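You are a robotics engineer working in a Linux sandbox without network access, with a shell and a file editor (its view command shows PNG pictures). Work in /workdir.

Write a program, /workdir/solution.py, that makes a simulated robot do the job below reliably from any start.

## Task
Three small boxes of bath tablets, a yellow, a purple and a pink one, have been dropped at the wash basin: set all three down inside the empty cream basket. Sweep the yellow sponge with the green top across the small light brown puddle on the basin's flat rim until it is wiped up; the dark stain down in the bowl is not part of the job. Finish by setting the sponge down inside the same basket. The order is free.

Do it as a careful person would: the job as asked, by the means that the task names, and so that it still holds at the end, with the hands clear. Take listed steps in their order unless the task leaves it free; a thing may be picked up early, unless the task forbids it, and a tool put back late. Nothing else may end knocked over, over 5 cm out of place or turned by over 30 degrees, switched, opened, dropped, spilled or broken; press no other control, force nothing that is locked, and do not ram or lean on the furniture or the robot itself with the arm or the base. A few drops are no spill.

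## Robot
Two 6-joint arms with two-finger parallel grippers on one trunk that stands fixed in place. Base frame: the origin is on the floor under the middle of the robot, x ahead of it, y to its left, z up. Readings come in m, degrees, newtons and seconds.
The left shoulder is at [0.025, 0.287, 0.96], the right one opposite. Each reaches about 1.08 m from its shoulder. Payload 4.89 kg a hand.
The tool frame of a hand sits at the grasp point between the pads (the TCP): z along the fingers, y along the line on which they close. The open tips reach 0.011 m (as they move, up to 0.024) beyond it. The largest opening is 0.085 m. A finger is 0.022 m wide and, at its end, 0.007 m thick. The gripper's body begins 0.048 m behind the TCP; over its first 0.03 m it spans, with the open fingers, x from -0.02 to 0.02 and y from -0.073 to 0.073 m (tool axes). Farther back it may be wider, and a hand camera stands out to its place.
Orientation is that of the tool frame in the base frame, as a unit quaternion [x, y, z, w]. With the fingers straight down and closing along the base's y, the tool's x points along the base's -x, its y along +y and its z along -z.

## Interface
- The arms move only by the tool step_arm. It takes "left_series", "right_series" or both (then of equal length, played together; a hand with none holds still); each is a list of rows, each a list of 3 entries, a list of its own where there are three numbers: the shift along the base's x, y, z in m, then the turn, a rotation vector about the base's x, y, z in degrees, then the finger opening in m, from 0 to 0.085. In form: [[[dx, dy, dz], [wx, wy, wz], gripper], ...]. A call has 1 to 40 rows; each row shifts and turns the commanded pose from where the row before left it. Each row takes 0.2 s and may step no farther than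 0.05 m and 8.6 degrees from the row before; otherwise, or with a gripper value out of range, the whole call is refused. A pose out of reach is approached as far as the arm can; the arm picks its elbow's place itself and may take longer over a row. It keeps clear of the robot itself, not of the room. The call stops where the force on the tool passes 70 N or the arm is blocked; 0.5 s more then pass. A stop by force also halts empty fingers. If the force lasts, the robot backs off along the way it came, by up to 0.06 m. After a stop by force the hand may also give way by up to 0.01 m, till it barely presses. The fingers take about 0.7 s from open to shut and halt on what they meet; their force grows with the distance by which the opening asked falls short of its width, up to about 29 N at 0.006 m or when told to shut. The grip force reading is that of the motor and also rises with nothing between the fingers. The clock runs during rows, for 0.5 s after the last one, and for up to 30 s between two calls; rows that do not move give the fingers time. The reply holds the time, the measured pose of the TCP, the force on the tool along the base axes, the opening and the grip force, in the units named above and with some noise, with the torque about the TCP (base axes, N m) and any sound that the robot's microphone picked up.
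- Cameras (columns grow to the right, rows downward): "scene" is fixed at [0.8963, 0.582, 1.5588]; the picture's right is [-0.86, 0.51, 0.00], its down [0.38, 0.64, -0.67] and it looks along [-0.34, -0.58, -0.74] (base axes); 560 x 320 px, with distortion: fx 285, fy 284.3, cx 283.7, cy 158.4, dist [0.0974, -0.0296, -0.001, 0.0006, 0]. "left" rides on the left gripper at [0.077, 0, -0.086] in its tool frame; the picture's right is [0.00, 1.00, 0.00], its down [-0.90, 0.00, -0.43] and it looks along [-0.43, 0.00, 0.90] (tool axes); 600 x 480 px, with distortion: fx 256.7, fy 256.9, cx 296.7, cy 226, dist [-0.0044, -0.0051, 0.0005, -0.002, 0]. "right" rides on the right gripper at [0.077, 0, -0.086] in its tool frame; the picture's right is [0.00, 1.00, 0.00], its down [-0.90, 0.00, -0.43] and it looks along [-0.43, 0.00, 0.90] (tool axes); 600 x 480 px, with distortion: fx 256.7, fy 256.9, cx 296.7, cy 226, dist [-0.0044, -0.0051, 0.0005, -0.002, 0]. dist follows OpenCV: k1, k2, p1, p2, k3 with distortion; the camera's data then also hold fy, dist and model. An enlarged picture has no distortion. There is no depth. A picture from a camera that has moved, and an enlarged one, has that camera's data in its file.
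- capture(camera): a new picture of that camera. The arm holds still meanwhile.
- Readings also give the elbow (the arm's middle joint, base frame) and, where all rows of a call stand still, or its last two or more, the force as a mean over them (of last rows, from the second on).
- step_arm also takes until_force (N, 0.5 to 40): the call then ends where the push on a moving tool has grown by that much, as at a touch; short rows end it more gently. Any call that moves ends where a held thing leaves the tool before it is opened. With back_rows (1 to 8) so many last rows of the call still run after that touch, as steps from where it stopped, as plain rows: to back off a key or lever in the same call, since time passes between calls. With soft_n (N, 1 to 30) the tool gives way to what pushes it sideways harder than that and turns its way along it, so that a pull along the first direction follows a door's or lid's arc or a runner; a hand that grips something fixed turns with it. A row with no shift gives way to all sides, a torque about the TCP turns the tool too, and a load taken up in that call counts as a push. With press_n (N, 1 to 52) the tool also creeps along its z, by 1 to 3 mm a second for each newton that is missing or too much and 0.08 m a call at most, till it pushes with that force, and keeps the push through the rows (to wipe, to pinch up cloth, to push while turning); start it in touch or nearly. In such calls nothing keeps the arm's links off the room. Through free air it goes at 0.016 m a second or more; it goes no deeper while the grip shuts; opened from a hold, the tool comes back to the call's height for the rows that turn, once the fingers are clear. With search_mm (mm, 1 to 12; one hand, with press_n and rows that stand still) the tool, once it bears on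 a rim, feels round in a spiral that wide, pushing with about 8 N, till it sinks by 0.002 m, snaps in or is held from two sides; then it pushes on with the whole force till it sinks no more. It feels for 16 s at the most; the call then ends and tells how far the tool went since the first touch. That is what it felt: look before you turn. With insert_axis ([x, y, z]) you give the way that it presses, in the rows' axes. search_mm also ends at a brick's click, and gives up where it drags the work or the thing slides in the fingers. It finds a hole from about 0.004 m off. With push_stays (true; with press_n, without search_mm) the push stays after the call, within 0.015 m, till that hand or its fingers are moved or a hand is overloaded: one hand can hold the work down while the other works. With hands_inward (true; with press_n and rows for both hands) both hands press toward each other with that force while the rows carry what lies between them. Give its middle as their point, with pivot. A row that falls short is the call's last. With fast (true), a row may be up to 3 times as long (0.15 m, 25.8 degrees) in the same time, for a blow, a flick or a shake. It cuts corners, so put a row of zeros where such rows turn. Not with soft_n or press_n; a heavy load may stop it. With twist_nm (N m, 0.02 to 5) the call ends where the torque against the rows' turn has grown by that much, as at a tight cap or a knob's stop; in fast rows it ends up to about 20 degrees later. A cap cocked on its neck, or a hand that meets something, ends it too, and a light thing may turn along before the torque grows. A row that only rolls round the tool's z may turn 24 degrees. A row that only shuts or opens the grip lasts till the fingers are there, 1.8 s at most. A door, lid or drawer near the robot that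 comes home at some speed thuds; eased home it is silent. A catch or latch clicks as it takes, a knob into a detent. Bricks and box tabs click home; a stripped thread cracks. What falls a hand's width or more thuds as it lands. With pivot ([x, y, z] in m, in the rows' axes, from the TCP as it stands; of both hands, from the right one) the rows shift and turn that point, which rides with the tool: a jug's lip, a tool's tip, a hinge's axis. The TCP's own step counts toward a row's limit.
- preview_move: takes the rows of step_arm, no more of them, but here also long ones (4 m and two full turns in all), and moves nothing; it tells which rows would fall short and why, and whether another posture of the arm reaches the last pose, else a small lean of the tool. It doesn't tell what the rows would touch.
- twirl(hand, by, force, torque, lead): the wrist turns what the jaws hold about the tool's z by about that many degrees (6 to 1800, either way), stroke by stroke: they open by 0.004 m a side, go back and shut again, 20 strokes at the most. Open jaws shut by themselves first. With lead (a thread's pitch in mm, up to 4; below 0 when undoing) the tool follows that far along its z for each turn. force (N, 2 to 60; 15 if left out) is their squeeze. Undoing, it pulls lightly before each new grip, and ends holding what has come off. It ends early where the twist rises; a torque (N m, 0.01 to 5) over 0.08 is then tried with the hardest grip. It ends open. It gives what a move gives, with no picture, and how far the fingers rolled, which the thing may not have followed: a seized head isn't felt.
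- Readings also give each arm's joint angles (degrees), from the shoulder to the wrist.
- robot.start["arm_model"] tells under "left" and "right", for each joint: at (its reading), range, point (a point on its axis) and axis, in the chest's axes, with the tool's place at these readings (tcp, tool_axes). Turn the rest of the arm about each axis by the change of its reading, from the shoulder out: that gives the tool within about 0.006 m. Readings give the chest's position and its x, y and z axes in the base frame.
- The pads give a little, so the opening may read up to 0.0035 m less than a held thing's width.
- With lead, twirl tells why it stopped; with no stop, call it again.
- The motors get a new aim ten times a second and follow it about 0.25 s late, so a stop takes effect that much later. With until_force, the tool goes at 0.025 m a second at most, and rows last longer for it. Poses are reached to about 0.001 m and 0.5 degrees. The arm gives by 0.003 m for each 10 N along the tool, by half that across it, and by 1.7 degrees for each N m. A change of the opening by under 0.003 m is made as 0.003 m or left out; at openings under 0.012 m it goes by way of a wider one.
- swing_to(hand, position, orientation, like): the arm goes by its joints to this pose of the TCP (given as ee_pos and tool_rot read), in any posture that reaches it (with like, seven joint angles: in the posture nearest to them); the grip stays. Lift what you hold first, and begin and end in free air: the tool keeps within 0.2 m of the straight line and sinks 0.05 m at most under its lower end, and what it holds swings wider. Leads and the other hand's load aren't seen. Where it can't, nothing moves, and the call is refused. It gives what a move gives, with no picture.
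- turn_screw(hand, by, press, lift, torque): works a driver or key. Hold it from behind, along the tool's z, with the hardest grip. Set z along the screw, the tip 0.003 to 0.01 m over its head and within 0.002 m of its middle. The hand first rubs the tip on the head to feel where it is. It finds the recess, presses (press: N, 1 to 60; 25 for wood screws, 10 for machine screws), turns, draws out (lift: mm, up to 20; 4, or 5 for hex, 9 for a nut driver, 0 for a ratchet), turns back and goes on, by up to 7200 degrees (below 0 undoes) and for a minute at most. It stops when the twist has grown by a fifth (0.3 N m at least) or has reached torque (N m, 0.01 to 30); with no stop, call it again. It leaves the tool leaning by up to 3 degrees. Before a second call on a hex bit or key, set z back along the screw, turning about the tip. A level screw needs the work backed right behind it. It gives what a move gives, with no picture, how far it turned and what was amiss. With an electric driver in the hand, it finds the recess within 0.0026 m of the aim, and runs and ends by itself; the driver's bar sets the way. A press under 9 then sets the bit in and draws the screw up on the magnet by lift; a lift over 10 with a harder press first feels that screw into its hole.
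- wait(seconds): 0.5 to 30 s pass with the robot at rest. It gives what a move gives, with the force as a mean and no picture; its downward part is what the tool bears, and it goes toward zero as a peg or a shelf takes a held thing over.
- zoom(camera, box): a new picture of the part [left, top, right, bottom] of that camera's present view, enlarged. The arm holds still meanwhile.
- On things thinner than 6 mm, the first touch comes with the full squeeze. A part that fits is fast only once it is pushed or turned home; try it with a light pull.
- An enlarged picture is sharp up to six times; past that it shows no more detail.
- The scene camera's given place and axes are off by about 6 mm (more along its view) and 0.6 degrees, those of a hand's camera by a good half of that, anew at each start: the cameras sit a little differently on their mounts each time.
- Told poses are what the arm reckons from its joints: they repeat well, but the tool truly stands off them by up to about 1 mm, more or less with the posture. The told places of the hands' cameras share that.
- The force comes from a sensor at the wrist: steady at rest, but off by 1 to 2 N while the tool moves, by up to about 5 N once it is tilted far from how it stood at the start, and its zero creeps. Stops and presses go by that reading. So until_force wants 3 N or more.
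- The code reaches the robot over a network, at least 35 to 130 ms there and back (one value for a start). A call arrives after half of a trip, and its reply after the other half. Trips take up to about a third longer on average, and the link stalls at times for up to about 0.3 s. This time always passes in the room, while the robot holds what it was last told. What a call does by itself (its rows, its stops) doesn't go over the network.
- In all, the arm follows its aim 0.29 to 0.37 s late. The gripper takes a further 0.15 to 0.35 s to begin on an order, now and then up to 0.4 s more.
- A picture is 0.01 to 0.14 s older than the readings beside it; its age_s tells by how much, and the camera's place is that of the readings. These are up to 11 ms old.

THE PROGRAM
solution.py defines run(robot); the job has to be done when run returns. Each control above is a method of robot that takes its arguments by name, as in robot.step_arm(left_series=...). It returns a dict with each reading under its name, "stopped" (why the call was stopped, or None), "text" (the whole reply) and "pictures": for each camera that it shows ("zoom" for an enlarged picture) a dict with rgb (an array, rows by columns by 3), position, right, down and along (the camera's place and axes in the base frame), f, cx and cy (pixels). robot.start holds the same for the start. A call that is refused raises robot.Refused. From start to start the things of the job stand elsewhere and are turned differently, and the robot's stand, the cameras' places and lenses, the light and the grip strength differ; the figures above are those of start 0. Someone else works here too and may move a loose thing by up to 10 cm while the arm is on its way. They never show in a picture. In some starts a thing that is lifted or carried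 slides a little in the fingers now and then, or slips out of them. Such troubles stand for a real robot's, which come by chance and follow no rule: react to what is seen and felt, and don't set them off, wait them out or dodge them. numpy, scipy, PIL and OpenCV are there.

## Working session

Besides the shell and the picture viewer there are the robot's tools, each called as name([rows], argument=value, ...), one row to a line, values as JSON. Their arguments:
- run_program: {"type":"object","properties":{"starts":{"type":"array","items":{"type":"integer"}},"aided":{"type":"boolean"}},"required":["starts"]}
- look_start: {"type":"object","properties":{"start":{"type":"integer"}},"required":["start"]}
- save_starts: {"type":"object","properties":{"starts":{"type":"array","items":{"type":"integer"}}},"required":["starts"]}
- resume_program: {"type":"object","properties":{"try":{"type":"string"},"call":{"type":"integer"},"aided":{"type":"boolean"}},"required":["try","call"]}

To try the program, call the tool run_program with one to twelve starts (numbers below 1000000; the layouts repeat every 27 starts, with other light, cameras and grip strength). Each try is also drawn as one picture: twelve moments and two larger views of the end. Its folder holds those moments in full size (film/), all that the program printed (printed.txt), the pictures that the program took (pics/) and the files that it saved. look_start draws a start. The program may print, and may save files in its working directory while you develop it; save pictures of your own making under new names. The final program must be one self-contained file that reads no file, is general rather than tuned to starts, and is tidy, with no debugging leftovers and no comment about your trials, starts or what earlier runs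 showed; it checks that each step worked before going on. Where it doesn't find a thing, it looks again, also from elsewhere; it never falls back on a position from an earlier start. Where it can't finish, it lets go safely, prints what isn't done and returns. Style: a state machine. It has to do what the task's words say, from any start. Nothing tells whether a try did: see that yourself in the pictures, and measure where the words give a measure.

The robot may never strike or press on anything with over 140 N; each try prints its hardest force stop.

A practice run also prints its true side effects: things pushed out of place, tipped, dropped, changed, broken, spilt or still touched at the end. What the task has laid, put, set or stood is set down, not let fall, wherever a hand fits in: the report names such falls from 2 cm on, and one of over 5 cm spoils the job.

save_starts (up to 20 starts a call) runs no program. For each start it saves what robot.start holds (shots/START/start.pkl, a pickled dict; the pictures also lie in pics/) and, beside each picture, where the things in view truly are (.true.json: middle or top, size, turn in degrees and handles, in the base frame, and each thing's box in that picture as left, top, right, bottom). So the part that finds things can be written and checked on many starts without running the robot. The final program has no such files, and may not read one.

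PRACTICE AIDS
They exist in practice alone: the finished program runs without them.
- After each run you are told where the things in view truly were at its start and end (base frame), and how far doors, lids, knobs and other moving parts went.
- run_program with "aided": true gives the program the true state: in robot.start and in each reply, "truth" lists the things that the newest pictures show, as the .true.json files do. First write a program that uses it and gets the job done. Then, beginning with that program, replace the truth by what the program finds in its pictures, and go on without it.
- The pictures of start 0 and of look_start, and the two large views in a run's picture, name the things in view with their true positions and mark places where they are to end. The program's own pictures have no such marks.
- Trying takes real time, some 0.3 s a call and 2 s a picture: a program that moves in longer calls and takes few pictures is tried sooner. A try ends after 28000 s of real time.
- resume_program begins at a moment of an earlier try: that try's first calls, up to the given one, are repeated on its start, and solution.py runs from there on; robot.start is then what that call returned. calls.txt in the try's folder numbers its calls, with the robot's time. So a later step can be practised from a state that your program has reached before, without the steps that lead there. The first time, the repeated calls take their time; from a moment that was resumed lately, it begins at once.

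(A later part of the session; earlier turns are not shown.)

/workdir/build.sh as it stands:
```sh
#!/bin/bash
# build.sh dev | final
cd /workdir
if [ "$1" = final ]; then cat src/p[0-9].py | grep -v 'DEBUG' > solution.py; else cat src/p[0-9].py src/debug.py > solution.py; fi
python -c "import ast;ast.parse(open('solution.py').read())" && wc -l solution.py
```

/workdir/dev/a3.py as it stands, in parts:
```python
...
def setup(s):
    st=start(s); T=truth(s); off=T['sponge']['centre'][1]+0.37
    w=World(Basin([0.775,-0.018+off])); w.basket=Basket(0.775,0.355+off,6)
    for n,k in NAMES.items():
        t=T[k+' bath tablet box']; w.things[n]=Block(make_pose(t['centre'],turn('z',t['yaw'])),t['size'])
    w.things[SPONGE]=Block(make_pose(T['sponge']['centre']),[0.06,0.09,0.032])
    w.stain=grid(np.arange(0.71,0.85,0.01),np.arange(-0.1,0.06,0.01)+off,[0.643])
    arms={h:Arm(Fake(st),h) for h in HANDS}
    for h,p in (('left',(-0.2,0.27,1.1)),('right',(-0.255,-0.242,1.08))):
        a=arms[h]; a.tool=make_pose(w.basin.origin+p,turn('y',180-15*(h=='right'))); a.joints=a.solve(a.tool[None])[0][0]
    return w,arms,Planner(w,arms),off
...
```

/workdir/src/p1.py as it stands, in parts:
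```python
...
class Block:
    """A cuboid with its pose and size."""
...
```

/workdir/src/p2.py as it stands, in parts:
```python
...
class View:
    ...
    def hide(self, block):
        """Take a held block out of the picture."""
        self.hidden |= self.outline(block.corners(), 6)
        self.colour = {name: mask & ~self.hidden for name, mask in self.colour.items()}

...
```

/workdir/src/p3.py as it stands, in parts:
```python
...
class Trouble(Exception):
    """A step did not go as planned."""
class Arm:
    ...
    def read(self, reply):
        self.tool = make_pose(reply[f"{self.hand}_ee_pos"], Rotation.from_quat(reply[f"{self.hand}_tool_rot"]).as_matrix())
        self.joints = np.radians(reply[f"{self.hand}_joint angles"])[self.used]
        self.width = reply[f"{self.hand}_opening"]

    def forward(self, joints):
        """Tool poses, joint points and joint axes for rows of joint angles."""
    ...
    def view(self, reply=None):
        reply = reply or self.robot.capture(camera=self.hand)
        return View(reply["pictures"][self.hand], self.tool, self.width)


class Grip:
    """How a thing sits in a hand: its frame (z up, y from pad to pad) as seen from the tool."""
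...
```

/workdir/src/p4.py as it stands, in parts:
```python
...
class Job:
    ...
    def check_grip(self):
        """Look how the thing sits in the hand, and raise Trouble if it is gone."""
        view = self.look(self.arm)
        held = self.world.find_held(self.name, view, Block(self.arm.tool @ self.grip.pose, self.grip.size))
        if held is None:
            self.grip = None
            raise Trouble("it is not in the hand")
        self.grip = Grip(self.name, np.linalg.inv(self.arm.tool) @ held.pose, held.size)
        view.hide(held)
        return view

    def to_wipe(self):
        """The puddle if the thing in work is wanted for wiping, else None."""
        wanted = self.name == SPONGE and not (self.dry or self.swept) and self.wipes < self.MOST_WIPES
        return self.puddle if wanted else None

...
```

```bash
cd /workdir && python - <<'EOF'
p=open('src/p3.py').read()
p=p.replace('''        self.width = reply[f"{self.hand}_opening"]
''','''        self.width = reply[f"{self.hand}_opening"]
        self.squeezing = reply[f"{self.hand}_grasp_force"] > 2.5
''')
open('src/p3.py','w').write(p)
p=open('src/p4.py').read()
a=p.index("        if held is None:"); b=p.index("    def to_wipe")
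p=p[:a]+'''        if held is not None:
            self.grip = Grip(self.name, np.linalg.inv(self.arm.tool) @ held.pose, held.size)
        elif not self.arm.squeezing:
            self.grip = None
            raise Trouble("it is not in the hand")
        view.hide(Block(self.arm.tool @ self.grip.pose, self.grip.size))
        return view

'''+p[b:]
open('src/p4.py','w').write(p)
EOF
sed -i 's/\[0.06,0.09,0.032\]/[0.064,0.094,0.032]/' dev/a3.py; ./build.sh dev; (python dev/a3.py 0 1 2 3 4 5 6 > /tmp/o1 & python dev/a3.py 7 8 9 10 11 12 13 > /tmp/o2; wait; cat /tmp/o1 /tmp/o2 | sed 's/ [0-9.]*s//g')
```

```text
1457 solution.py
0 [array([-39.732, -39.732]), array([-37.63 , -37.626]), array([-10.011, -10.016])]
16 [array([-45.981, -12.421]), array([-47.303,   9.731]), array([-48.632,  12.   ])]
-16 [array([-12.418, -45.989]), array([  9.733, -47.311]), array([ 12.  , -48.64])]
22 [array([-52.04 ,   5.877]), array([-53.883,  11.286]), array([-55.748,   8.383])]
-22 [array([  5.878, -52.05 ]), array([ 11.286, -53.893]), array([  8.383, -55.758])]
30 [array([-62.946,   8.318]), array([-65.514,  10.005]), array([-68.14 ,   3.812])]
-30 [array([  8.318, -62.96 ]), array([ 10.005, -65.528]), array([  3.812, -68.153])]
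38 [array([-76.667,   6.837]), array([-79.996,   9.565]), array([-77.294,   2.181])]
-38 [array([  4.535, -76.685]), array([  9.565, -80.013]), array([  2.181, -77.212])]
45 [array([-90.525,   5.131]), array([-89.959,   9.   ]), array([-81.938,   1.616])]
-45 [array([ -1.935, -90.547]), array([  9.   , -89.876]), array([  1.616, -81.855])]
sponge basket [-25.566   9.788   9.788   9.5     9.5     9.178   9.178   1.246   1.246   0.433   0.433] wipe [-85.526 -51.835 -51.837 -30.553 -30.555  -4.328  -4.329  10.14   10.139  12.     12.   ]
0 | yell L 8 lean 30[0.054 0.037] | purp L 11 lean 16[0.054 0.002] | pink L 10 lean 16[ 0.054 -0.033] |p 11 lean 45 [8.] [0.76  0.132]
1 | yell none R 10 w0.06 lean 0 | purp L 6 lean 22 R 10 w0.06 lean 0 | pink L 6 lean 22 R 10 w0.06 lean 0 |p 11 lean 45 [9.788] [0.76  0.132]
2 | yell none R 10 w0.022 lean 0 | purp L 10 lean 30[0.054 0.037] | pink none R 11 w0.022 lean 16 |p 11 lean 45 [9.788] [0.76  0.132]
3 | yell L 6 lean 22 R 10 w0.022 lean 0 | purp L 10 lean 30[0.054 0.037] | pink none R 10 w0.022 lean 0 |p 11 lean 45 [9.788] [0.76  0.132]
4 | yell L 5 lean 22 R 10 w0.06 lean 0 | purp L 10 lean 30[0.054 0.037] | pink none R 11 w0.022 lean 0 |p 11 lean 45 [9.5] [0.76  0.132]
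5 | yell L 7 lean 22 R 10 w0.022 lean 0 | purp L 7 lean 22 R 10 w0.022 lean 16 | pink L 10 lean 30[0.054 0.037] |p 11 lean 45 [9.5] [0.76  0.132]
6 | yell none R 10 w0.022 lean 0 | purp L 10 lean 30[0.054 0.037] | pink none R 10 w0.06 lean 0 |p 11 lean 45 [9.788] [0.76  0.132]
7 | yell L 10 lean 30[0.054 0.037] | purp L 10 lean 16[0.054 0.002] | pink none R 10 w0.06 lean 16 |p 11 lean 45 [9.178] [0.76  0.132]
8 | yell L 10 lean 30[0.054 0.037] | purp L 11 lean 16[0.054 0.002] | pink L 10 lean 16[ 0.054 -0.033] |p 11 lean 45 [8.] [0.76  0.132]
9 | yell none R 10 w0.06 lean 0 | purp L 10 lean 30[0.054 0.037] | pink none R 11 w0.022 lean 0 |p 11 lean 45 [9.5] [0.76  0.132]
10 | yell L 10 lean 30[0.054 0.037] | purp L 11 lean 16[0.054 0.002] | pink L 10 lean 16[ 0.054 -0.033] |p 11 lean 45 [8.] [0.76  0.132]
11 | yell L 6 lean 22 R 10 w0.06 lean 0 | purp L 10 lean 30[0.054 0.037] | pink L 10 lean 16[0.054 0.002] |p 11 lean 45 [9.178] [0.76  0.132]
12 | yell L 6 lean 22 R 10 w0.06 lean 0 | purp L 10 lean 30[0.054 0.037] | pink L 10 lean 22[0.054 0.002] |p 11 lean 45 [9.178] [0.76  0.132]
13 | yell L 10 lean 30[0.054 0.037] | purp L 11 lean 16[0.054 0.002] | pink L 8 lean 22[ 0.054 -0.03 ] |p 11 lean 45 [8.] [0.76  0.132]
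```

run_program(starts=[4,9,6,102,103,105], aided=true)

```text
start 4: the program ran to its end; ended at 328 s after 132 calls; force stops 0; side effects: none; picture: runs/016_start4/film.png
truly, at the start (base frame, m): yuzu bath tablet box middle [0.832, -0.095, 0.673], turned -123.0 degrees; soap basket top [0.775, 0.255, 0.793], turned -84.0 degrees; lavender bath tablet box middle [0.729, -0.112, 0.673], turned 153.0 degrees; blossom bath tablet box middle [0.796, -0.238, 0.673], turned -28.0 degrees; sponge middle [0.75, -0.47, 0.806]; hand towel middle [0.623, -0.571, 1.028], its own corners [[0.677, -0.541, 0.791], [0.555, -0.566, 0.771], [0.555, -0.575, 0.836], [0.686, -0.583, 0.842]], 5% lying open; soap basket middle [0.771, 0.254, 0.833], turned -84.0 degrees; toothbrush middle [0.851, -0.476, 0.885], turned 10.0 degrees; rinsing cup middle [0.795, -0.555, 0.833], turned -90.0 degrees; white toothbrush stand middle [0.85, -0.472, 0.812], turned -80.0 degrees; toothpaste tube middle [0.875, -0.518, 0.867], turned -100.0 degrees
truly, at the end (base frame, m): yuzu bath tablet box middle [0.829, 0.265, 0.824]; soap basket top [0.775, 0.255, 0.793], turned -84.0 degrees; lavender bath tablet box middle [0.825, 0.297, 0.824]; blossom bath tablet box middle [0.834, 0.229, 0.824]; sponge middle [0.723, 0.249, 0.81], turned 96.0 degrees; hand towel middle [0.623, -0.571, 1.028], its own corners [[0.677, -0.541, 0.791], [0.555, -0.566, 0.771], [0.555, -0.575, 0.836], [0.686, -0.583, 0.842]], 5% lying open; soap basket middle [0.771, 0.254, 0.833], turned -84.0 degrees; toothbrush middle [0.851, -0.476, 0.885], turned 10.0 degrees; rinsing cup middle [0.795, -0.555, 0.833], turned -90.0 degrees; mirror heater switch middle [1.003, 0.128, 1.179],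 turned to -10.0 degrees (shut -10.0, open 10.0); tissue box middle [0.601, 0.582, 1.038], turned -76.0 degrees; white toothbrush stand middle [0.85, -0.472, 0.812], turned -80.0 degrees; mirror light switch middle [1.003, 0.128, 1.214], turned to -10.0 degrees (shut -10.0, open 10.0); toothbrush middle [0.911, -0.405, 0.875], turned -90.0 degrees; toothbrush middle [0.913, -0.435, 0.875], turned -30.0 degrees
truly, parts that move: mirror heater switch turns from -10 (shut) to 10 (open) degrees: -10 at the start, -10 to -10 on the way, -10 at the end; mirror light switch turns from -10 (shut) to 10 (open) degrees: -10 at the start, -10 to -10 on the way, -10 at the end; drain knob slides from 0 (shut) to 24 (open) mm: -0 at the start, -0 to -0 on the way, -0 at the end; pop-up plug slides from 0 (shut) to 12 (open) mm: 12 at the start, 12 to 12 on the way, 12 at the end; basin tap turns from 0 (shut) to 28 (open) degrees: -0 at the start, -0 to -0 on the way, -0 at the end; right vanity door turns from 0 (shut) to 86 (open) degrees: 0 at the start, 0 to 0 on the way, 0 at the end
Done: the rim is dry and all lies in the basket.

start 9: the program ran to its end; ended at 329 s after 139 calls; force stops 0; side effects: none; picture: runs/016_start9/film.png
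truly, at the start (base frame, m): yuzu bath tablet box middle [0.796, 0.008, 0.673], turned -97.0 degrees; soap basket top [0.775, 0.255, 0.793], turned -84.0 degrees; lavender bath tablet box middle [0.689, -0.13, 0.673], turned 170.0 degrees; blossom bath tablet box middle [0.789, -0.173, 0.673], turned -40.0 degrees; sponge middle [0.75, -0.47, 0.806]; hand towel middle [0.623, -0.571, 1.028], its own corners [[0.677, -0.541, 0.791], [0.555, -0.566, 0.771], [0.555, -0.575, 0.836], [0.686, -0.583, 0.842]], 5% lying open; toothbrush middle [0.851, -0.476, 0.885], turned 10.0 degrees; soap basket middle [0.771, 0.254, 0.833], turned -84.0 degrees; rinsing cup middle [0.795, -0.555, 0.833], turned -90.0 degrees; white toothbrush stand middle [0.85, -0.472, 0.812], turned -80.0 degrees; toothbrush middle [0.911, -0.405, 0.875], turned -90.0 degrees; toothpaste tube middle [0.875, -0.518, 0.867], turned -100.0 degrees; toothbrush middle [0.913, -0.435, 0.875], turned -30.0 degrees
truly, at the end (base frame, m): yuzu bath tablet box middle [0.831, 0.266, 0.824]; soap basket top [0.775, 0.255, 0.793], turned -84.0 degrees; lavender bath tablet box middle [0.835, 0.234, 0.824]; blossom bath tablet box middle [0.828, 0.303, 0.824]; sponge middle [0.725, 0.251, 0.81], turned 96.0 degrees; hand towel middle [0.623, -0.571, 1.028], its own corners [[0.677, -0.541, 0.791], [0.555, -0.566, 0.771], [0.555, -0.575, 0.836], [0.686, -0.583, 0.842]], 5% lying open; soap basket middle [0.771, 0.254, 0.833], turned -84.0 degrees; toothbrush middle [0.851, -0.476, 0.885], turned 10.0 degrees; rinsing cup middle [0.795, -0.555, 0.833], turned -90.0 degrees; mirror heater switch middle [1.003, 0.128, 1.179], turned to -10.0 degrees (shut -10.0, open 10.0); mirror light switch middle [1.003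, 0.128, 1.214], turned to -10.0 degrees (shut -10.0, open 10.0); flat tray middle [0.602, 0.587, 1.043], turned -76.0 degrees; white toothbrush stand middle [0.85, -0.472, 0.812], turned -80.0 degrees; toothbrush middle [0.911, -0.405, 0.875], turned -90.0 degrees
truly, parts that move: mirror heater switch turns from -10 (shut) to 10 (open) degrees: -10 at the start, -10 to -10 on the way, -10 at the end; mirror light switch turns from -10 (shut) to 10 (open) degrees: -10 at the start, -10 to -10 on the way, -10 at the end; drain knob slides from 0 (shut) to 24 (open) mm: -0 at the start, -0 to -0 on the way, -0 at the end; pop-up plug slides from 0 (shut) to 12 (open) mm: 12 at the start, 12 to 12 on the way, 12 at the end; right vanity door turns from 0 (shut) to 86 (open) degrees: 0 at the start, 0 to 0 on the way, 0 at the end; basin tap turns from 0 (shut) to 28 (open) degrees: -0 at the start, -0 to -0 on the way, -0 at the end; left mirror door turns from 0 (shut) to 100 (open) degrees: 12.6 at the start, 12.6 to 12.6 on the way, 12.6 at the end
Done: the rim is dry and all lies in the basket.

start 6: the program ran to its end; ended at 290 s after 116 calls; force stops 0; side effects: none; picture: runs/016_start6/film.png
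truly, at the start (base frame, m): yuzu bath tablet box middle [0.833, 0.063, 0.673], turned -138.0 degrees; soap basket top [0.775, 0.305, 0.793], turned -84.0 degrees; lavender bath tablet box middle [0.706, -0.062, 0.673], turned -2.0 degrees; blossom bath tablet box middle [0.778, -0.178, 0.673], turned 128.0 degrees; sponge middle [0.75, -0.42, 0.806]; hand towel middle [0.623, -0.52, 1.028], its own corners [[0.677, -0.491, 0.791], [0.555, -0.516, 0.771], [0.555, -0.525, 0.836], [0.686, -0.533, 0.842]], 5% lying open; soap basket middle [0.771, 0.305, 0.833], turned -84.0 degrees; toothbrush middle [0.851, -0.425, 0.885], turned 10.0 degrees
truly, at the end (base frame, m): yuzu bath tablet box middle [0.837, 0.283, 0.824]; soap basket top [0.775, 0.305, 0.793], turned -84.0 degrees; lavender bath tablet box middle [0.826, 0.352, 0.824]; blossom bath tablet box middle [0.83, 0.319, 0.824]; sponge middle [0.726, 0.296, 0.81], turned 96.0 degrees; hand towel middle [0.623, -0.52, 1.028], its own corners [[0.677, -0.491, 0.791], [0.555, -0.516, 0.771], [0.555, -0.525, 0.836], [0.686, -0.533, 0.842]], 5% lying open; soap basket middle [0.771, 0.305, 0.833], turned -84.0 degrees; washer power button middle [0.424, 0.542, 0.98], slid to -0.0 (shut 0.0, open 0.003); toothbrush middle [0.851, -0.425, 0.885], turned 10.0 degrees; rinsing cup middle [0.795, -0.505, 0.833], turned -90.0 degrees; tissue box middle [0.601, 0.632, 1.038], turned -76.0 degrees; mirror heater switch middle [1.003, 0.178, 1.179], turned to -10.0 degrees (shut -10.0, open 10.0); washer start button middle [0.424, 0.602, 0.98], slid to -0.0 (shut 0.0, open 0.003); mirror light switch middle [1.003, 0.178, 1.214], turned to -10.0 degrees (shut -10.0, open 10.0); flat tray middle [0.601, 0.637, 1.043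], turned -76.0 degrees; white toothbrush stand middle [0.85, -0.422, 0.812], turned -80.0 degrees
truly, parts that move: mirror heater switch turns from -10 (shut) to 10 (open) degrees: -10 at the start, -10 to -10 on the way, -10 at the end; mirror light switch turns from -10 (shut) to 10 (open) degrees: -10 at the start, -10 to -10 on the way, -10 at the end; washer power button slides from 0 (shut) to 3 (open) mm: -0 at the start, -0 to -0 on the way, -0 at the end; drain knob slides from 0 (shut) to 24 (open) mm: -0 at the start, -0 to -0 on the way, -0 at the end; pop-up plug slides from 0 (shut) to 12 (open) mm: 12 at the start, 12 to 12 on the way, 12 at the end; left vanity door turns from 0 (shut) to 100 (open) degrees: 0 at the start, 0 to 0 on the way, 0 at the end; right vanity door turns from 0 (shut) to 86 (open) degrees: 0 at the start, 0 to 0 on the way, 0 at the end; basin tap turns from 0 (shut) to 28 (open) degrees: -0 at the start, -0 to -0 on the way, -0 at the end
Done: the rim is dry and all lies in the basket.

start 102: the program ran to its end; ended at 338 s after 133 calls; force stops 0; side effects: none; picture: runs/016_start102/film.png
truly, at the start (base frame, m): yuzu bath tablet box middle [0.828, -0.004, 0.673], turned -9.0 degrees; soap basket top [0.775, 0.305, 0.793], turned -84.0 degrees; lavender bath tablet box middle [0.689, -0.098, 0.673], turned -96.0 degrees; blossom bath tablet box middle [0.812, -0.158, 0.673], turned -120.0 degrees; sponge middle [0.75, -0.42, 0.806]; hand towel middle [0.623, -0.521, 1.028], its own corners [[0.677, -0.491, 0.791], [0.555, -0.516, 0.771], [0.555, -0.525, 0.836], [0.686, -0.533, 0.842]], 5% lying open; toothbrush middle [0.851, -0.426, 0.885], turned 10.0 degrees; rinsing cup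 middle [0.795, -0.505, 0.833], turned -90.0 degrees; soap basket middle [0.771, 0.304, 0.833], turned -84.0 degrees; toothbrush middle [0.911, -0.355, 0.875], turned -90.0 degrees; toothbrush middle [0.913, -0.385, 0.875], turned -30.0 degrees; washer power button middle [0.424, 0.542, 0.98], slid to -0.0 (shut 0.0, open 0.003); toothpaste tube middle [0.875, -0.468, 0.867], turned -100.0 degrees; white toothbrush stand middle [0.85, -0.422, 0.812], turned -80.0 degrees; clear toothbrush stand middle [0.915, -0.368, 0.82], turned -90.0 degrees; toothbrush middle [0.942, -0.497, 0.885], turned -50.0 degrees
truly, at the end (base frame, m): yuzu bath tablet box middle [0.823, 0.357, 0.824]; soap basket top [0.775, 0.305, 0.793], turned -84.0 degrees; lavender bath tablet box middle [0.827, 0.325, 0.824]; blossom bath tablet box middle [0.832, 0.284, 0.824]; sponge middle [0.719, 0.301, 0.81], turned 96.0 degrees; hand towel middle [0.623, -0.521, 1.028], its own corners [[0.677, -0.491, 0.791], [0.555, -0.516, 0.771], [0.555, -0.525, 0.836], [0.686, -0.533, 0.842]], 5% lying open; soap basket middle [0.771, 0.304, 0.833], turned -84.0 degrees; washer power button middle [0.424, 0.542, 0.98], slid to -0.0 (shut 0.0, open 0.003); toothbrush middle [0.851, -0.426, 0.885], turned 10.0 degrees; rinsing cup middle [0.795, -0.505, 0.833], turned -90.0 degrees; tissue box middle [0.601, 0.632, 1.038], turned -76.0 degrees; mirror heater switch middle [1.003, 0.178, 1.179], turned to -10.0 degrees (shut -10.0, open 10.0); mirror light switch middle [1.003, 0.178, 1.214], turned to -10.0 degrees (shut -10.0, open 10.0); washer start button middle [0.424, 0.602, 0.98], slid to -0.0 (shut 0.0, open 0.003); white toothbrush stand middle [0.85, -0.422, 0.812], turned -80.0 degrees; flat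 tray middle [0.602, 0.637, 1.043], turned -76.0 degrees
truly, parts that move: washer power button slides from 0 (shut) to 3 (open) mm: -0 at the start, -0 to -0 on the way, -0 at the end; washer start button slides from 0 (shut) to 3 (open) mm: -0 at the start, -0 to -0 on the way, -0 at the end; mirror heater switch turns from -10 (shut) to 10 (open) degrees: -10 at the start, -10 to -10 on the way, -10 at the end; mirror light switch turns from -10 (shut) to 10 (open) degrees: -10 at the start, -10 to -10 on the way, -10 at the end; drain knob slides from 0 (shut) to 24 (open) mm: -0 at the start, -0 to -0 on the way, -0 at the end; pop-up plug slides from 0 (shut) to 12 (open) mm: 12 at the start, 12 to 12 on the way, 12 at the end; basin tap turns from 0 (shut) to 28 (open) degrees: -0 at the start, -0 to -0 on the way, -0 at the end; left mirror door turns from 0 (shut) to 100 (open) degrees: 12.6 at the start, 12.6 to 12.6 on the way, 12.6 at the end
Done: the rim is dry and all lies in the basket.

start 103: the program ran to its end; ended at 277 s after 114 calls; force stops 0; side effects: none; picture: runs/016_start103/film.png
truly, at the start (base frame, m): yuzu bath tablet box middle [0.788, 0.071, 0.673], turned -91.0 degrees; soap basket top [0.775, 0.355, 0.793], turned -84.0 degrees; lavender bath tablet box middle [0.684, -0.054, 0.673], turned -88.0 degrees; blossom bath tablet box middle [0.8, -0.112, 0.673], turned -102.0 degrees; sponge middle [0.75, -0.37, 0.806]; hand towel middle [0.623, -0.471, 1.028], its own corners [[0.677, -0.441, 0.791], [0.555, -0.466, 0.771], [0.555, -0.475, 0.836], [0.686, -0.483, 0.842]], 5% lying open; toothbrush middle [0.851, -0.376, 0.885], turned 10.0 degrees; rinsing cup middle [0.795, -0.455, 0.833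], turned -90.0 degrees; toothbrush middle [0.911, -0.305, 0.875], turned -90.0 degrees; toothbrush middle [0.913, -0.335, 0.875], turned -30.0 degrees; toothpaste tube middle [0.875, -0.418, 0.867], turned -100.0 degrees; white toothbrush stand middle [0.85, -0.372, 0.812], turned -80.0 degrees; soap basket middle [0.771, 0.354, 0.833], turned -84.0 degrees
truly, at the end (base frame, m): yuzu bath tablet box middle [0.825, 0.399, 0.824]; soap basket top [0.775, 0.355, 0.793], turned -84.0 degrees; lavender bath tablet box middle [0.828, 0.361, 0.824]; blossom bath tablet box middle [0.83, 0.324, 0.824]; sponge middle [0.72, 0.348, 0.81], turned 97.0 degrees; hand towel middle [0.623, -0.471, 1.028], its own corners [[0.677, -0.441, 0.791], [0.555, -0.466, 0.771], [0.555, -0.475, 0.836], [0.686, -0.483, 0.842]], 5% lying open; soap basket middle [0.771, 0.354, 0.833], turned -84.0 degrees; washer power button middle [0.424, 0.592, 0.98], slid to -0.0 (shut 0.0, open 0.003); toothbrush middle [0.851, -0.376, 0.885], turned 10.0 degrees; rinsing cup middle [0.795, -0.455, 0.833], turned -90.0 degrees; tissue box middle [0.601, 0.682, 1.038], turned -76.0 degrees; mirror heater switch middle [1.003, 0.228, 1.179], turned to -10.0 degrees (shut -10.0, open 10.0); washer start button middle [0.424, 0.652, 0.98], slid to -0.0 (shut 0.0, open 0.003); mirror light switch middle [1.003, 0.228, 1.214], turned to -10.0 degrees (shut -10.0, open 10.0); white toothbrush stand middle [0.85, -0.372, 0.812], turned -80.0 degrees; toothbrush middle [0.911, -0.305, 0.875], turned -90.0 degrees
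truly, parts that move: mirror heater switch turns from -10 (shut) to 10 (open) degrees: -10 at the start, -10 to -10 on the way, -10 at the end; mirror light switch turns from -10 (shut) to 10 (open) degrees: -10 at the start, -10 to -10 on the way, -10 at the end; baby oil flip cap turns from 0 (shut) to 150 (open) degrees: -0 at the start, -0 to -0 on the way, -0 at the end; drain knob slides from 0 (shut) to 24 (open) mm: -0 at the start, -0 to -0 on the way, -0 at the end; pop-up plug slides from 0 (shut) to 12 (open) mm: 12 at the start, 12 to 12 on the way, 12 at the end; skin milk flip cap turns from 0 (shut) to 150 (open) degrees: -0 at the start, -0 to -0 on the way, -0 at the end; right vanity door turns from 0 (shut) to 86 (open) degrees: 0 at the start, 0 to 0 on the way, 0 at the end; basin tap turns from 0 (shut) to 28 (open) degrees: -0 at the start, -0 to -0 on the way, -0 at the end
Done: the rim is dry and all lies in the basket.

start 105: the program ran to its end; ended at 301 s after 124 calls; force stops 0; side effects: none; picture: runs/016_start105/film.png
truly, at the start (base frame, m): yuzu bath tablet box middle [0.815, 0.077, 0.673], turned 75.0 degrees; soap basket top [0.775, 0.305, 0.793], turned -84.0 degrees; lavender bath tablet box middle [0.744, -0.11, 0.673], turned -32.0 degrees; blossom bath tablet box middle [0.864, -0.133, 0.673], turned 9.0 degrees; sponge middle [0.75, -0.42, 0.806]; hand towel middle [0.623, -0.52, 1.028], its own corners [[0.677, -0.491, 0.791], [0.555, -0.516, 0.771], [0.555, -0.525, 0.836], [0.686, -0.533, 0.842]], 5% lying open
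truly, at the end (base frame, m): yuzu bath tablet box middle [0.825, 0.307, 0.824]; lavender bath tablet box middle [0.815, 0.355, 0.824]; blossom bath tablet box middle [0.735, 0.306, 0.824]; sponge middle [0.782, -0.125, 0.659], turned 177.0 degrees; hand towel middle [0.623, -0.52, 1.028], its own corners [[0.677, -0.491, 0.791], [0.555, -0.516, 0.771], [0.555, -0.525, 0.836], [0.686, -0.533, 0.842]], 5% lying open; soap basket middle [0.771, 0.305, 0.833], turned -84.0 degrees; washer power button middle [0.424, 0.542, 0.98], slid to -0.0 (shut 0.0, open 0.003); toothbrush middle [0.851, -0.425, 0.885], turned 10.0 degrees; tissue box middle [0.601, 0.632, 1.038], turned -76.0 degrees; rinsing cup middle [0.795, -0.505, 0.833], turned -90.0 degrees; flat tray middle [0.601, 0.637, 1.043], turned -76.0 degrees
truly, parts that move: baby oil flip cap turns from 0 (shut) to 150 (open) degrees: -0 at the start, -0 to -0 on the way, -0 at the end; drain knob slides from 0 (shut) to 24 (open) mm: -0 at the start, -0 to -0 on the way, -0 at the end; pop-up plug slides from 0 (shut) to 12 (open) mm: 12 at the start, 12 to 12 on the way, 12 at the end; basin tap turns from 0 (shut) to 28 (open) degrees: -0 at the start, -0 to -0 on the way, -0 at the end; left vanity door turns from 0 (shut) to 100 (open) degrees: 0 at the start, 0 to 0 on the way, 0 at the end; right vanity door turns from 0 (shut) to 86 (open) degrees: 0 at the start, 0 to 0 on the way, 0 at the end; small vanity drawer slides from 0 (shut) to 336 (open) mm: 0 at the start, 0 to 0 on the way, 0 at the end; washer power button slides from 0 (shut) to 3 (open) mm: -0 at the start, -0 to -0 on the way, -0 at the end
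Not done: the sponge is not set down in the basket; the puddle is not wiped up.
```

```bash
cd /workdir && ls && wc -l src/*.py solution.py && cat src/p1.py
```

```text
build.sh
dev
pics
runs
shots
solution.py
src
start0
    70 src/debug.py
   245 src/p1.py
   393 src/p2.py
   364 src/p3.py
   385 src/p4.py
  1457 solution.py
  2914 total
"""Tidy the wash basin: three boxes into the basket, wipe up the puddle, sponge into the basket.

Everything loose is found in the hand cameras' pictures.  Only the left arm reaches the basket
and only the right arm reaches the puddle, so a thing that has to change hands is set down on
the clean part of the bowl's floor and taken up again.  Lengths are in metres.
"""
import enum
import itertools

import cv2
import numpy as np
from scipy.spatial.transform import Rotation

HANDS = ("left", "right")
BOXES = ("yellow box", "purple box", "pink box")
SPONGE = "sponge"
THINGS = BOXES + (SPONGE,)
SIZE = {**dict.fromkeys(BOXES, np.array([0.022, 0.06, 0.06])), SPONGE: np.array([0.094, 0.064, 0.032])}
MAX_OPENING = 0.085


# ------------------------------------------------------------------ geometry

CORNERS = np.array(list(itertools.product((-0.5, 0.5), repeat=3)))
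EDGES = np.array([(a, a | bit) for a in range(8) for bit in (1, 2, 4) if not a & bit])


def make_pose(position, axes=np.eye(3)):
    """4 x 4 poses from positions and rotation matrices, one or many of either."""
    position, axes = np.asarray(position, float), np.asarray(axes, float)
    pose = np.zeros(np.broadcast_shapes(position.shape[:-1], axes.shape[:-2]) + (4, 4))
    pose[..., :3, :3], pose[..., :3, 3], pose[..., 3, 3] = axes, position, 1.0
    return pose


def turn(axis, degrees):
    """Rotation matrices about the x, y or z axis."""
    vectors = np.asarray(degrees, float)[..., None] * np.eye(3)["xyz".index(axis)]
    matrices = Rotation.from_rotvec(vectors.reshape(-1, 3), degrees=True).as_matrix()
    return matrices.reshape(vectors.shape + (3,))


def raised(pose, height):
    return make_pose(np.asarray(height, float)[..., None] * [0, 0, 1]) @ pose


def transform(pose, points):
    return points @ np.swapaxes(pose[..., :3, :3], -1, -2) + pose[..., None, :3, 3]


def grid(*ranges):
    return np.array(list(itertools.product(*ranges)), float)


def stack_xyz(x, y, z):
    return np.stack(np.broadcast_arrays(x, y, z), -1)


def angle_between(a, b):
    return np.degrees(Rotation.from_matrix(a[:3, :3].T @ b[:3, :3]).magnitude())


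class Block:
    """A cuboid with its pose and size."""

    def __init__(self, pose, size):
        self.pose, self.size = pose, np.asarray(size, float)
        self.centre = pose[:3, 3]

    def corners(self):
        return transform(self.pose, CORNERS * self.size)

    def local(self, points):
        return (points - self.centre) @ self.pose[:3, :3]

    def gap(self, points):
        """Signed distance of points from the block."""
        x, y, z = np.moveaxis(np.abs(self.local(points)) - self.size / 2, -1, 0)
        outside = np.sqrt(np.maximum(x, 0) ** 2 + np.maximum(y, 0) ** 2 + np.maximum(z, 0) ** 2)
        return outside + np.minimum(np.maximum(np.maximum(x, y), z), 0)

    def faces(self):
        """The outward normal and the corners of each face."""
        return [(sign * self.pose[:3, axis], self.corners()[sign * CORNERS[:, axis] > 0])
                for axis in range(3) for sign in (1, -1)]

    def differs_by(self, other):
        """How far a corner of this block lies from the nearest corner of the other, at most."""
        return np.linalg.norm(self.corners()[:, None] - other.corners(), axis=-1).min(1).max()

    def relabelled(self):
        """The same block in each of its four frames whose z points up."""
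        up = np.argmax(np.abs(self.pose[2, :3]))
        z = self.pose[:3, up] * np.sign(self.pose[2, up])
        frames = []
        for across, sign in itertools.product({0, 1, 2} - {up}, (1, -1)):
            y = self.pose[:3, across] * sign
            axes = np.column_stack([np.cross(y, z), y, z])
            frames.append(Block(make_pose(self.centre, axes), self.size[[3 - up - across, across, up]]))
        return frames


def block_between(frame, x0, x1, y0, y1, z0, z1):
    middle = make_pose([(x0 + x1) / 2, (y0 + y1) / 2, (z0 + z1) / 2])
    return Block(frame @ middle, [x1 - x0, y1 - y0, z1 - z0])


def surface_points(corners, spacing=0.01):
    """Points on the faces of a body with eight corners, ordered like CORNERS."""
    counts = [int(np.ceil(np.linalg.norm(corners[bit] - corners[0]) / spacing)) + 1 for bit in (4, 2, 1)]
    shares = grid(*(np.linspace(0, 1, max(count, 2)) for count in counts))
    shares = shares[((shares == 0) | (shares == 1)).any(1)]
    return np.where(CORNERS > 0, shares[:, None], 1 - shares[:, None]).prod(2) @ corners


def fingertip(opening):
    """How far the fingertips reach beyond the TCP."""
    return np.interp(opening, [0.03, 0.045, 0.06, 0.068, 0.085], [0.024, 0.022, 0.019, 0.0175, 0.011])


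def gripper_parts(opening):
    """Eight-cornered pieces of the fingers, the body and (last) the camera, in the tool frame."""
    pad, tip = opening / 2, fingertip(opening)
    # Each part is lofted through rectangles: x from, x to, y from, y to, z.
    finger = [(-0.011, 0.011, pad, pad + 0.0075, tip),
              (-0.011, 0.011, pad, pad + 0.0125, tip - 0.016),
              (-0.012, 0.012, pad, pad + 0.014, tip - 0.038),
              (-0.016, 0.016, pad, pad + 0.032, tip - 0.045),
              (-0.019, 0.019, 0.012 + pad / 4, 0.07, -0.073),
              (-0.019, 0.019, 0.012, 0.066, -0.095)]
    mirrored = [(x0, x1, -y1, -y0, z) for x0, x1, y0, y1, z in finger]
    body = [(-0.02, 0.02, -0.02, 0.02, -0.048), (-0.032, 0.032, -0.036, 0.036, -0.082)]
    back = [(-0.053, 0.036, -0.034, 0.034, -0.084), (-0.053, 0.036, -0.034, 0.034, -0.12)]
    camera = [(0.065, 0.098, -0.017, 0.017, -0.083), (0.03, 0.098, -0.017, 0.017, -0.115)]
    return [np.array([(r[i], r[2 + j], r[4]) for i in (0, 1) for j in (0, 1) for r in pair])
            for loft in (finger, mirrored, body, back, camera) for pair in zip(loft, loft[1:])]


def gripper_points(opening):
    return np.vstack([surface_points(part, 0.013) for part in gripper_parts(opening)])


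# ------------------------------------------------------------------ the furniture

class Basin:
    """The shape of the wash basin and its surroundings, about the middle of the bowl."""

    RIM, FLOOR = 0.79, 0.643
    HALF_AXES, SQUARENESS = np.array([0.19, 0.29]), 2.4
    PROFILE = np.array([(0.0, 0.0), (0.69, 0.0), (0.755, 0.01), (0.825, 0.029), (0.88, 0.05),
                        (0.935, 0.088), (0.985, 0.134), (1.0, 0.147)])  # radius share, height
    FRONT = np.array([(0.0, -0.248), (0.1, -0.241), (0.2, -0.219), (0.3, -0.188), (0.5, -0.125)])  # |y|, x
    BACK, SIDE = 0.225, 0.49
    PLUG, OVERFLOW = np.array([0.093, -0.003, 0.657]), np.array([0.182, 0.081, 0.77])
    FITTINGS = [  # x from, x to, y from, y to, z from, z to
        (-0.365, 0.5, -0.9, -0.492, 0.0, 2.0),       # side wall
        (-0.24, -0.065, -0.5, -0.425, 0.76, 1.36),   # towel
        (-0.017, 0.06, -0.5, -0.4, 0.7, 0.875),      # cup
        (0.06, 0.3, -0.5, -0.337, 0.7, 0.975),       # toothbrush and toothpaste
        (0.12, 0.3, -0.5, -0.267, 0.7, 0.975),       # toothbrush stand
        (0.185, 0.3, -0.292, -0.222, 0.7, 0.97),     # tap
        (0.135, 0.3, -0.105, -0.035, 0.85, 0.96),    # spout
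        (0.2, 0.3, -0.105, -0.035, 0.7, 0.96),       # its foot
        (0.225, 0.5, -0.5, 0.9, 0.0, 1.08),          # back wall
        (0.21, 0.5, -0.5, 0.9, 1.08, 2.0),           # mirror cabinet
        (0.155, 0.235, 0.228, 0.328, 0.7, 0.86),     # soap
        (-0.385, 0.3, 0.523, 1.1, 0.0, 1.015),       # washing machine
        (-0.285, -0.065, 0.528, 1.1, 0.9, 1.08),     # tray on the washing machine
        (0.069, 0.117, -0.027, 0.021, 0.6, 0.659)]   # plug

    def __init__(self, middle):
        self.origin = np.array([middle[0], middle[1], 0.0])
        self.fittings = [block_between(make_pose(self.origin), *extent) for extent in self.FITTINGS]

    def radius(self, points):
        """Distance from the bowl's middle as a share of its outline, and metres per such share."""
        scaled = np.abs(points[..., :2] - self.origin[:2]) / self.HALF_AXES + 1e-6
        share = (scaled ** self.SQUARENESS).sum(-1) ** (1 / self.SQUARENESS)
        slope = (scaled / share[..., None]) ** (self.SQUARENESS - 1) / self.HALF_AXES
        return share, 1 / np.hypot(slope[..., 0], slope[..., 1])

    def height(self, points):
        return self.FLOOR + np.interp(self.radius(points)[0], *self.PROFILE.T)

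    def before_front(self, points):
        """How far points lie before the counter's front edge (below zero behind it)."""
        return np.interp(np.abs(points[..., 1] - self.origin[1]), *self.FRONT.T) - points[..., 0] + self.origin[0]

    def beyond_edge(self, points):
        """How far points lie outside the counter, seen from above (below zero inside)."""
        x, y = points[..., 0] - self.origin[0], np.abs(points[..., 1] - self.origin[1])
        return np.maximum(np.maximum(self.before_front(points), x - self.BACK), y - self.SIDE)

    def gap(self, points):
        """A lower bound of the distance of points from the counter and the bowl."""
        share, scale = self.radius(points)
        in_bowl = np.full(share.shape, np.inf)
        for (r0, h0), (r1, h1) in zip(self.PROFILE, self.PROFILE[1:]):
            slope = (h1 - h0) / (r1 - r0)
            above = points[..., 2] - self.FLOOR - h0 - slope * (share - r0)
            in_bowl = np.minimum(in_bowl, above / np.hypot(1, slope / scale))
        return np.maximum(np.maximum(in_bowl, points[..., 2] - self.RIM), self.beyond_edge(points))

    @classmethod
    def landmarks(cls):
        """Groups of point pairs, the first of which looks lighter than the second."""
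        y = np.linspace(-0.42, 0.42, 29)
        edge = stack_xyz(np.interp(np.abs(y), *cls.FRONT.T), y, cls.RIM - 0.003)
        angle = np.radians(np.linspace(105, 255, 26))
        circle = np.column_stack([np.cos(angle), np.sin(angle)])
        outline = cls.HALF_AXES * np.sign(circle) * np.abs(circle) ** (2 / cls.SQUARENESS)
        spokes = stack_xyz(*circle[::2].T, 0.0)
        lip = stack_xyz(*outline.T, cls.RIM - 0.003)
        outward = stack_xyz(*circle.T, 0.0)
        slot = cls.OVERFLOW + np.outer([-0.025, -0.025, -0.025, 0, 0, 0.025, 0.025, 0.025], [0, 1, 0])
        up, side = np.array([0.008, 0, 0.014]), np.array([0, 0.013, 0])
        return [(edge + [0.007, 0, 0], edge - [0.007, 0, 0]),
                (lip + 0.008 * outward, lip - 0.008 * outward),
                (cls.PLUG + 0.014 * spokes, cls.PLUG + 0.026 * spokes),
                (slot + [up, -up, -side, up, -up, up, -up, side], slot)]


class Basket:
    """The basket, in a frame on the middle of its floor with x pointing away from the handle."""

    FLOOR, HEIGHT, WALL = 0.793, 0.067, 0.005
    HALF_LENGTH, HALF_WIDTH = 0.13, 0.064
    HANDLE = (-0.143, -0.131, -0.05, 0.05, 0.071, 0.083)

    def __init__(self, x, y, yaw):
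        self.place = np.array([x, y, yaw])
        self.pose = make_pose([x, y, self.FLOOR], turn("z", yaw))
        a, b, w, h = self.HALF_LENGTH, self.HALF_WIDTH, self.WALL, self.HEIGHT
        sides = [(a, a + w, -b, b), (-a - w, -a, -b, b), (-a - w, a + w, b, b + w), (-a - w, a + w, -b - w, -b)]
        self.walls = [block_between(self.pose, *side, 0, h) for side in sides]
        self.walls.append(block_between(self.pose, *self.HANDLE))
        self.inside = block_between(self.pose, -a, a, -b, b, 0, h)

    def covers(self, points, margin=0.0):
        """Whether points lie within the walls, seen from above."""
        return (np.abs(self.inside.local(points)[..., :2]) < self.inside.size[:2] / 2 + margin).all(-1)

    def holds(self, block):
        low_enough = block.centre[2] < self.FLOOR + self.HEIGHT
        return low_enough and self.covers(block.corners(), 0.008).all()
```

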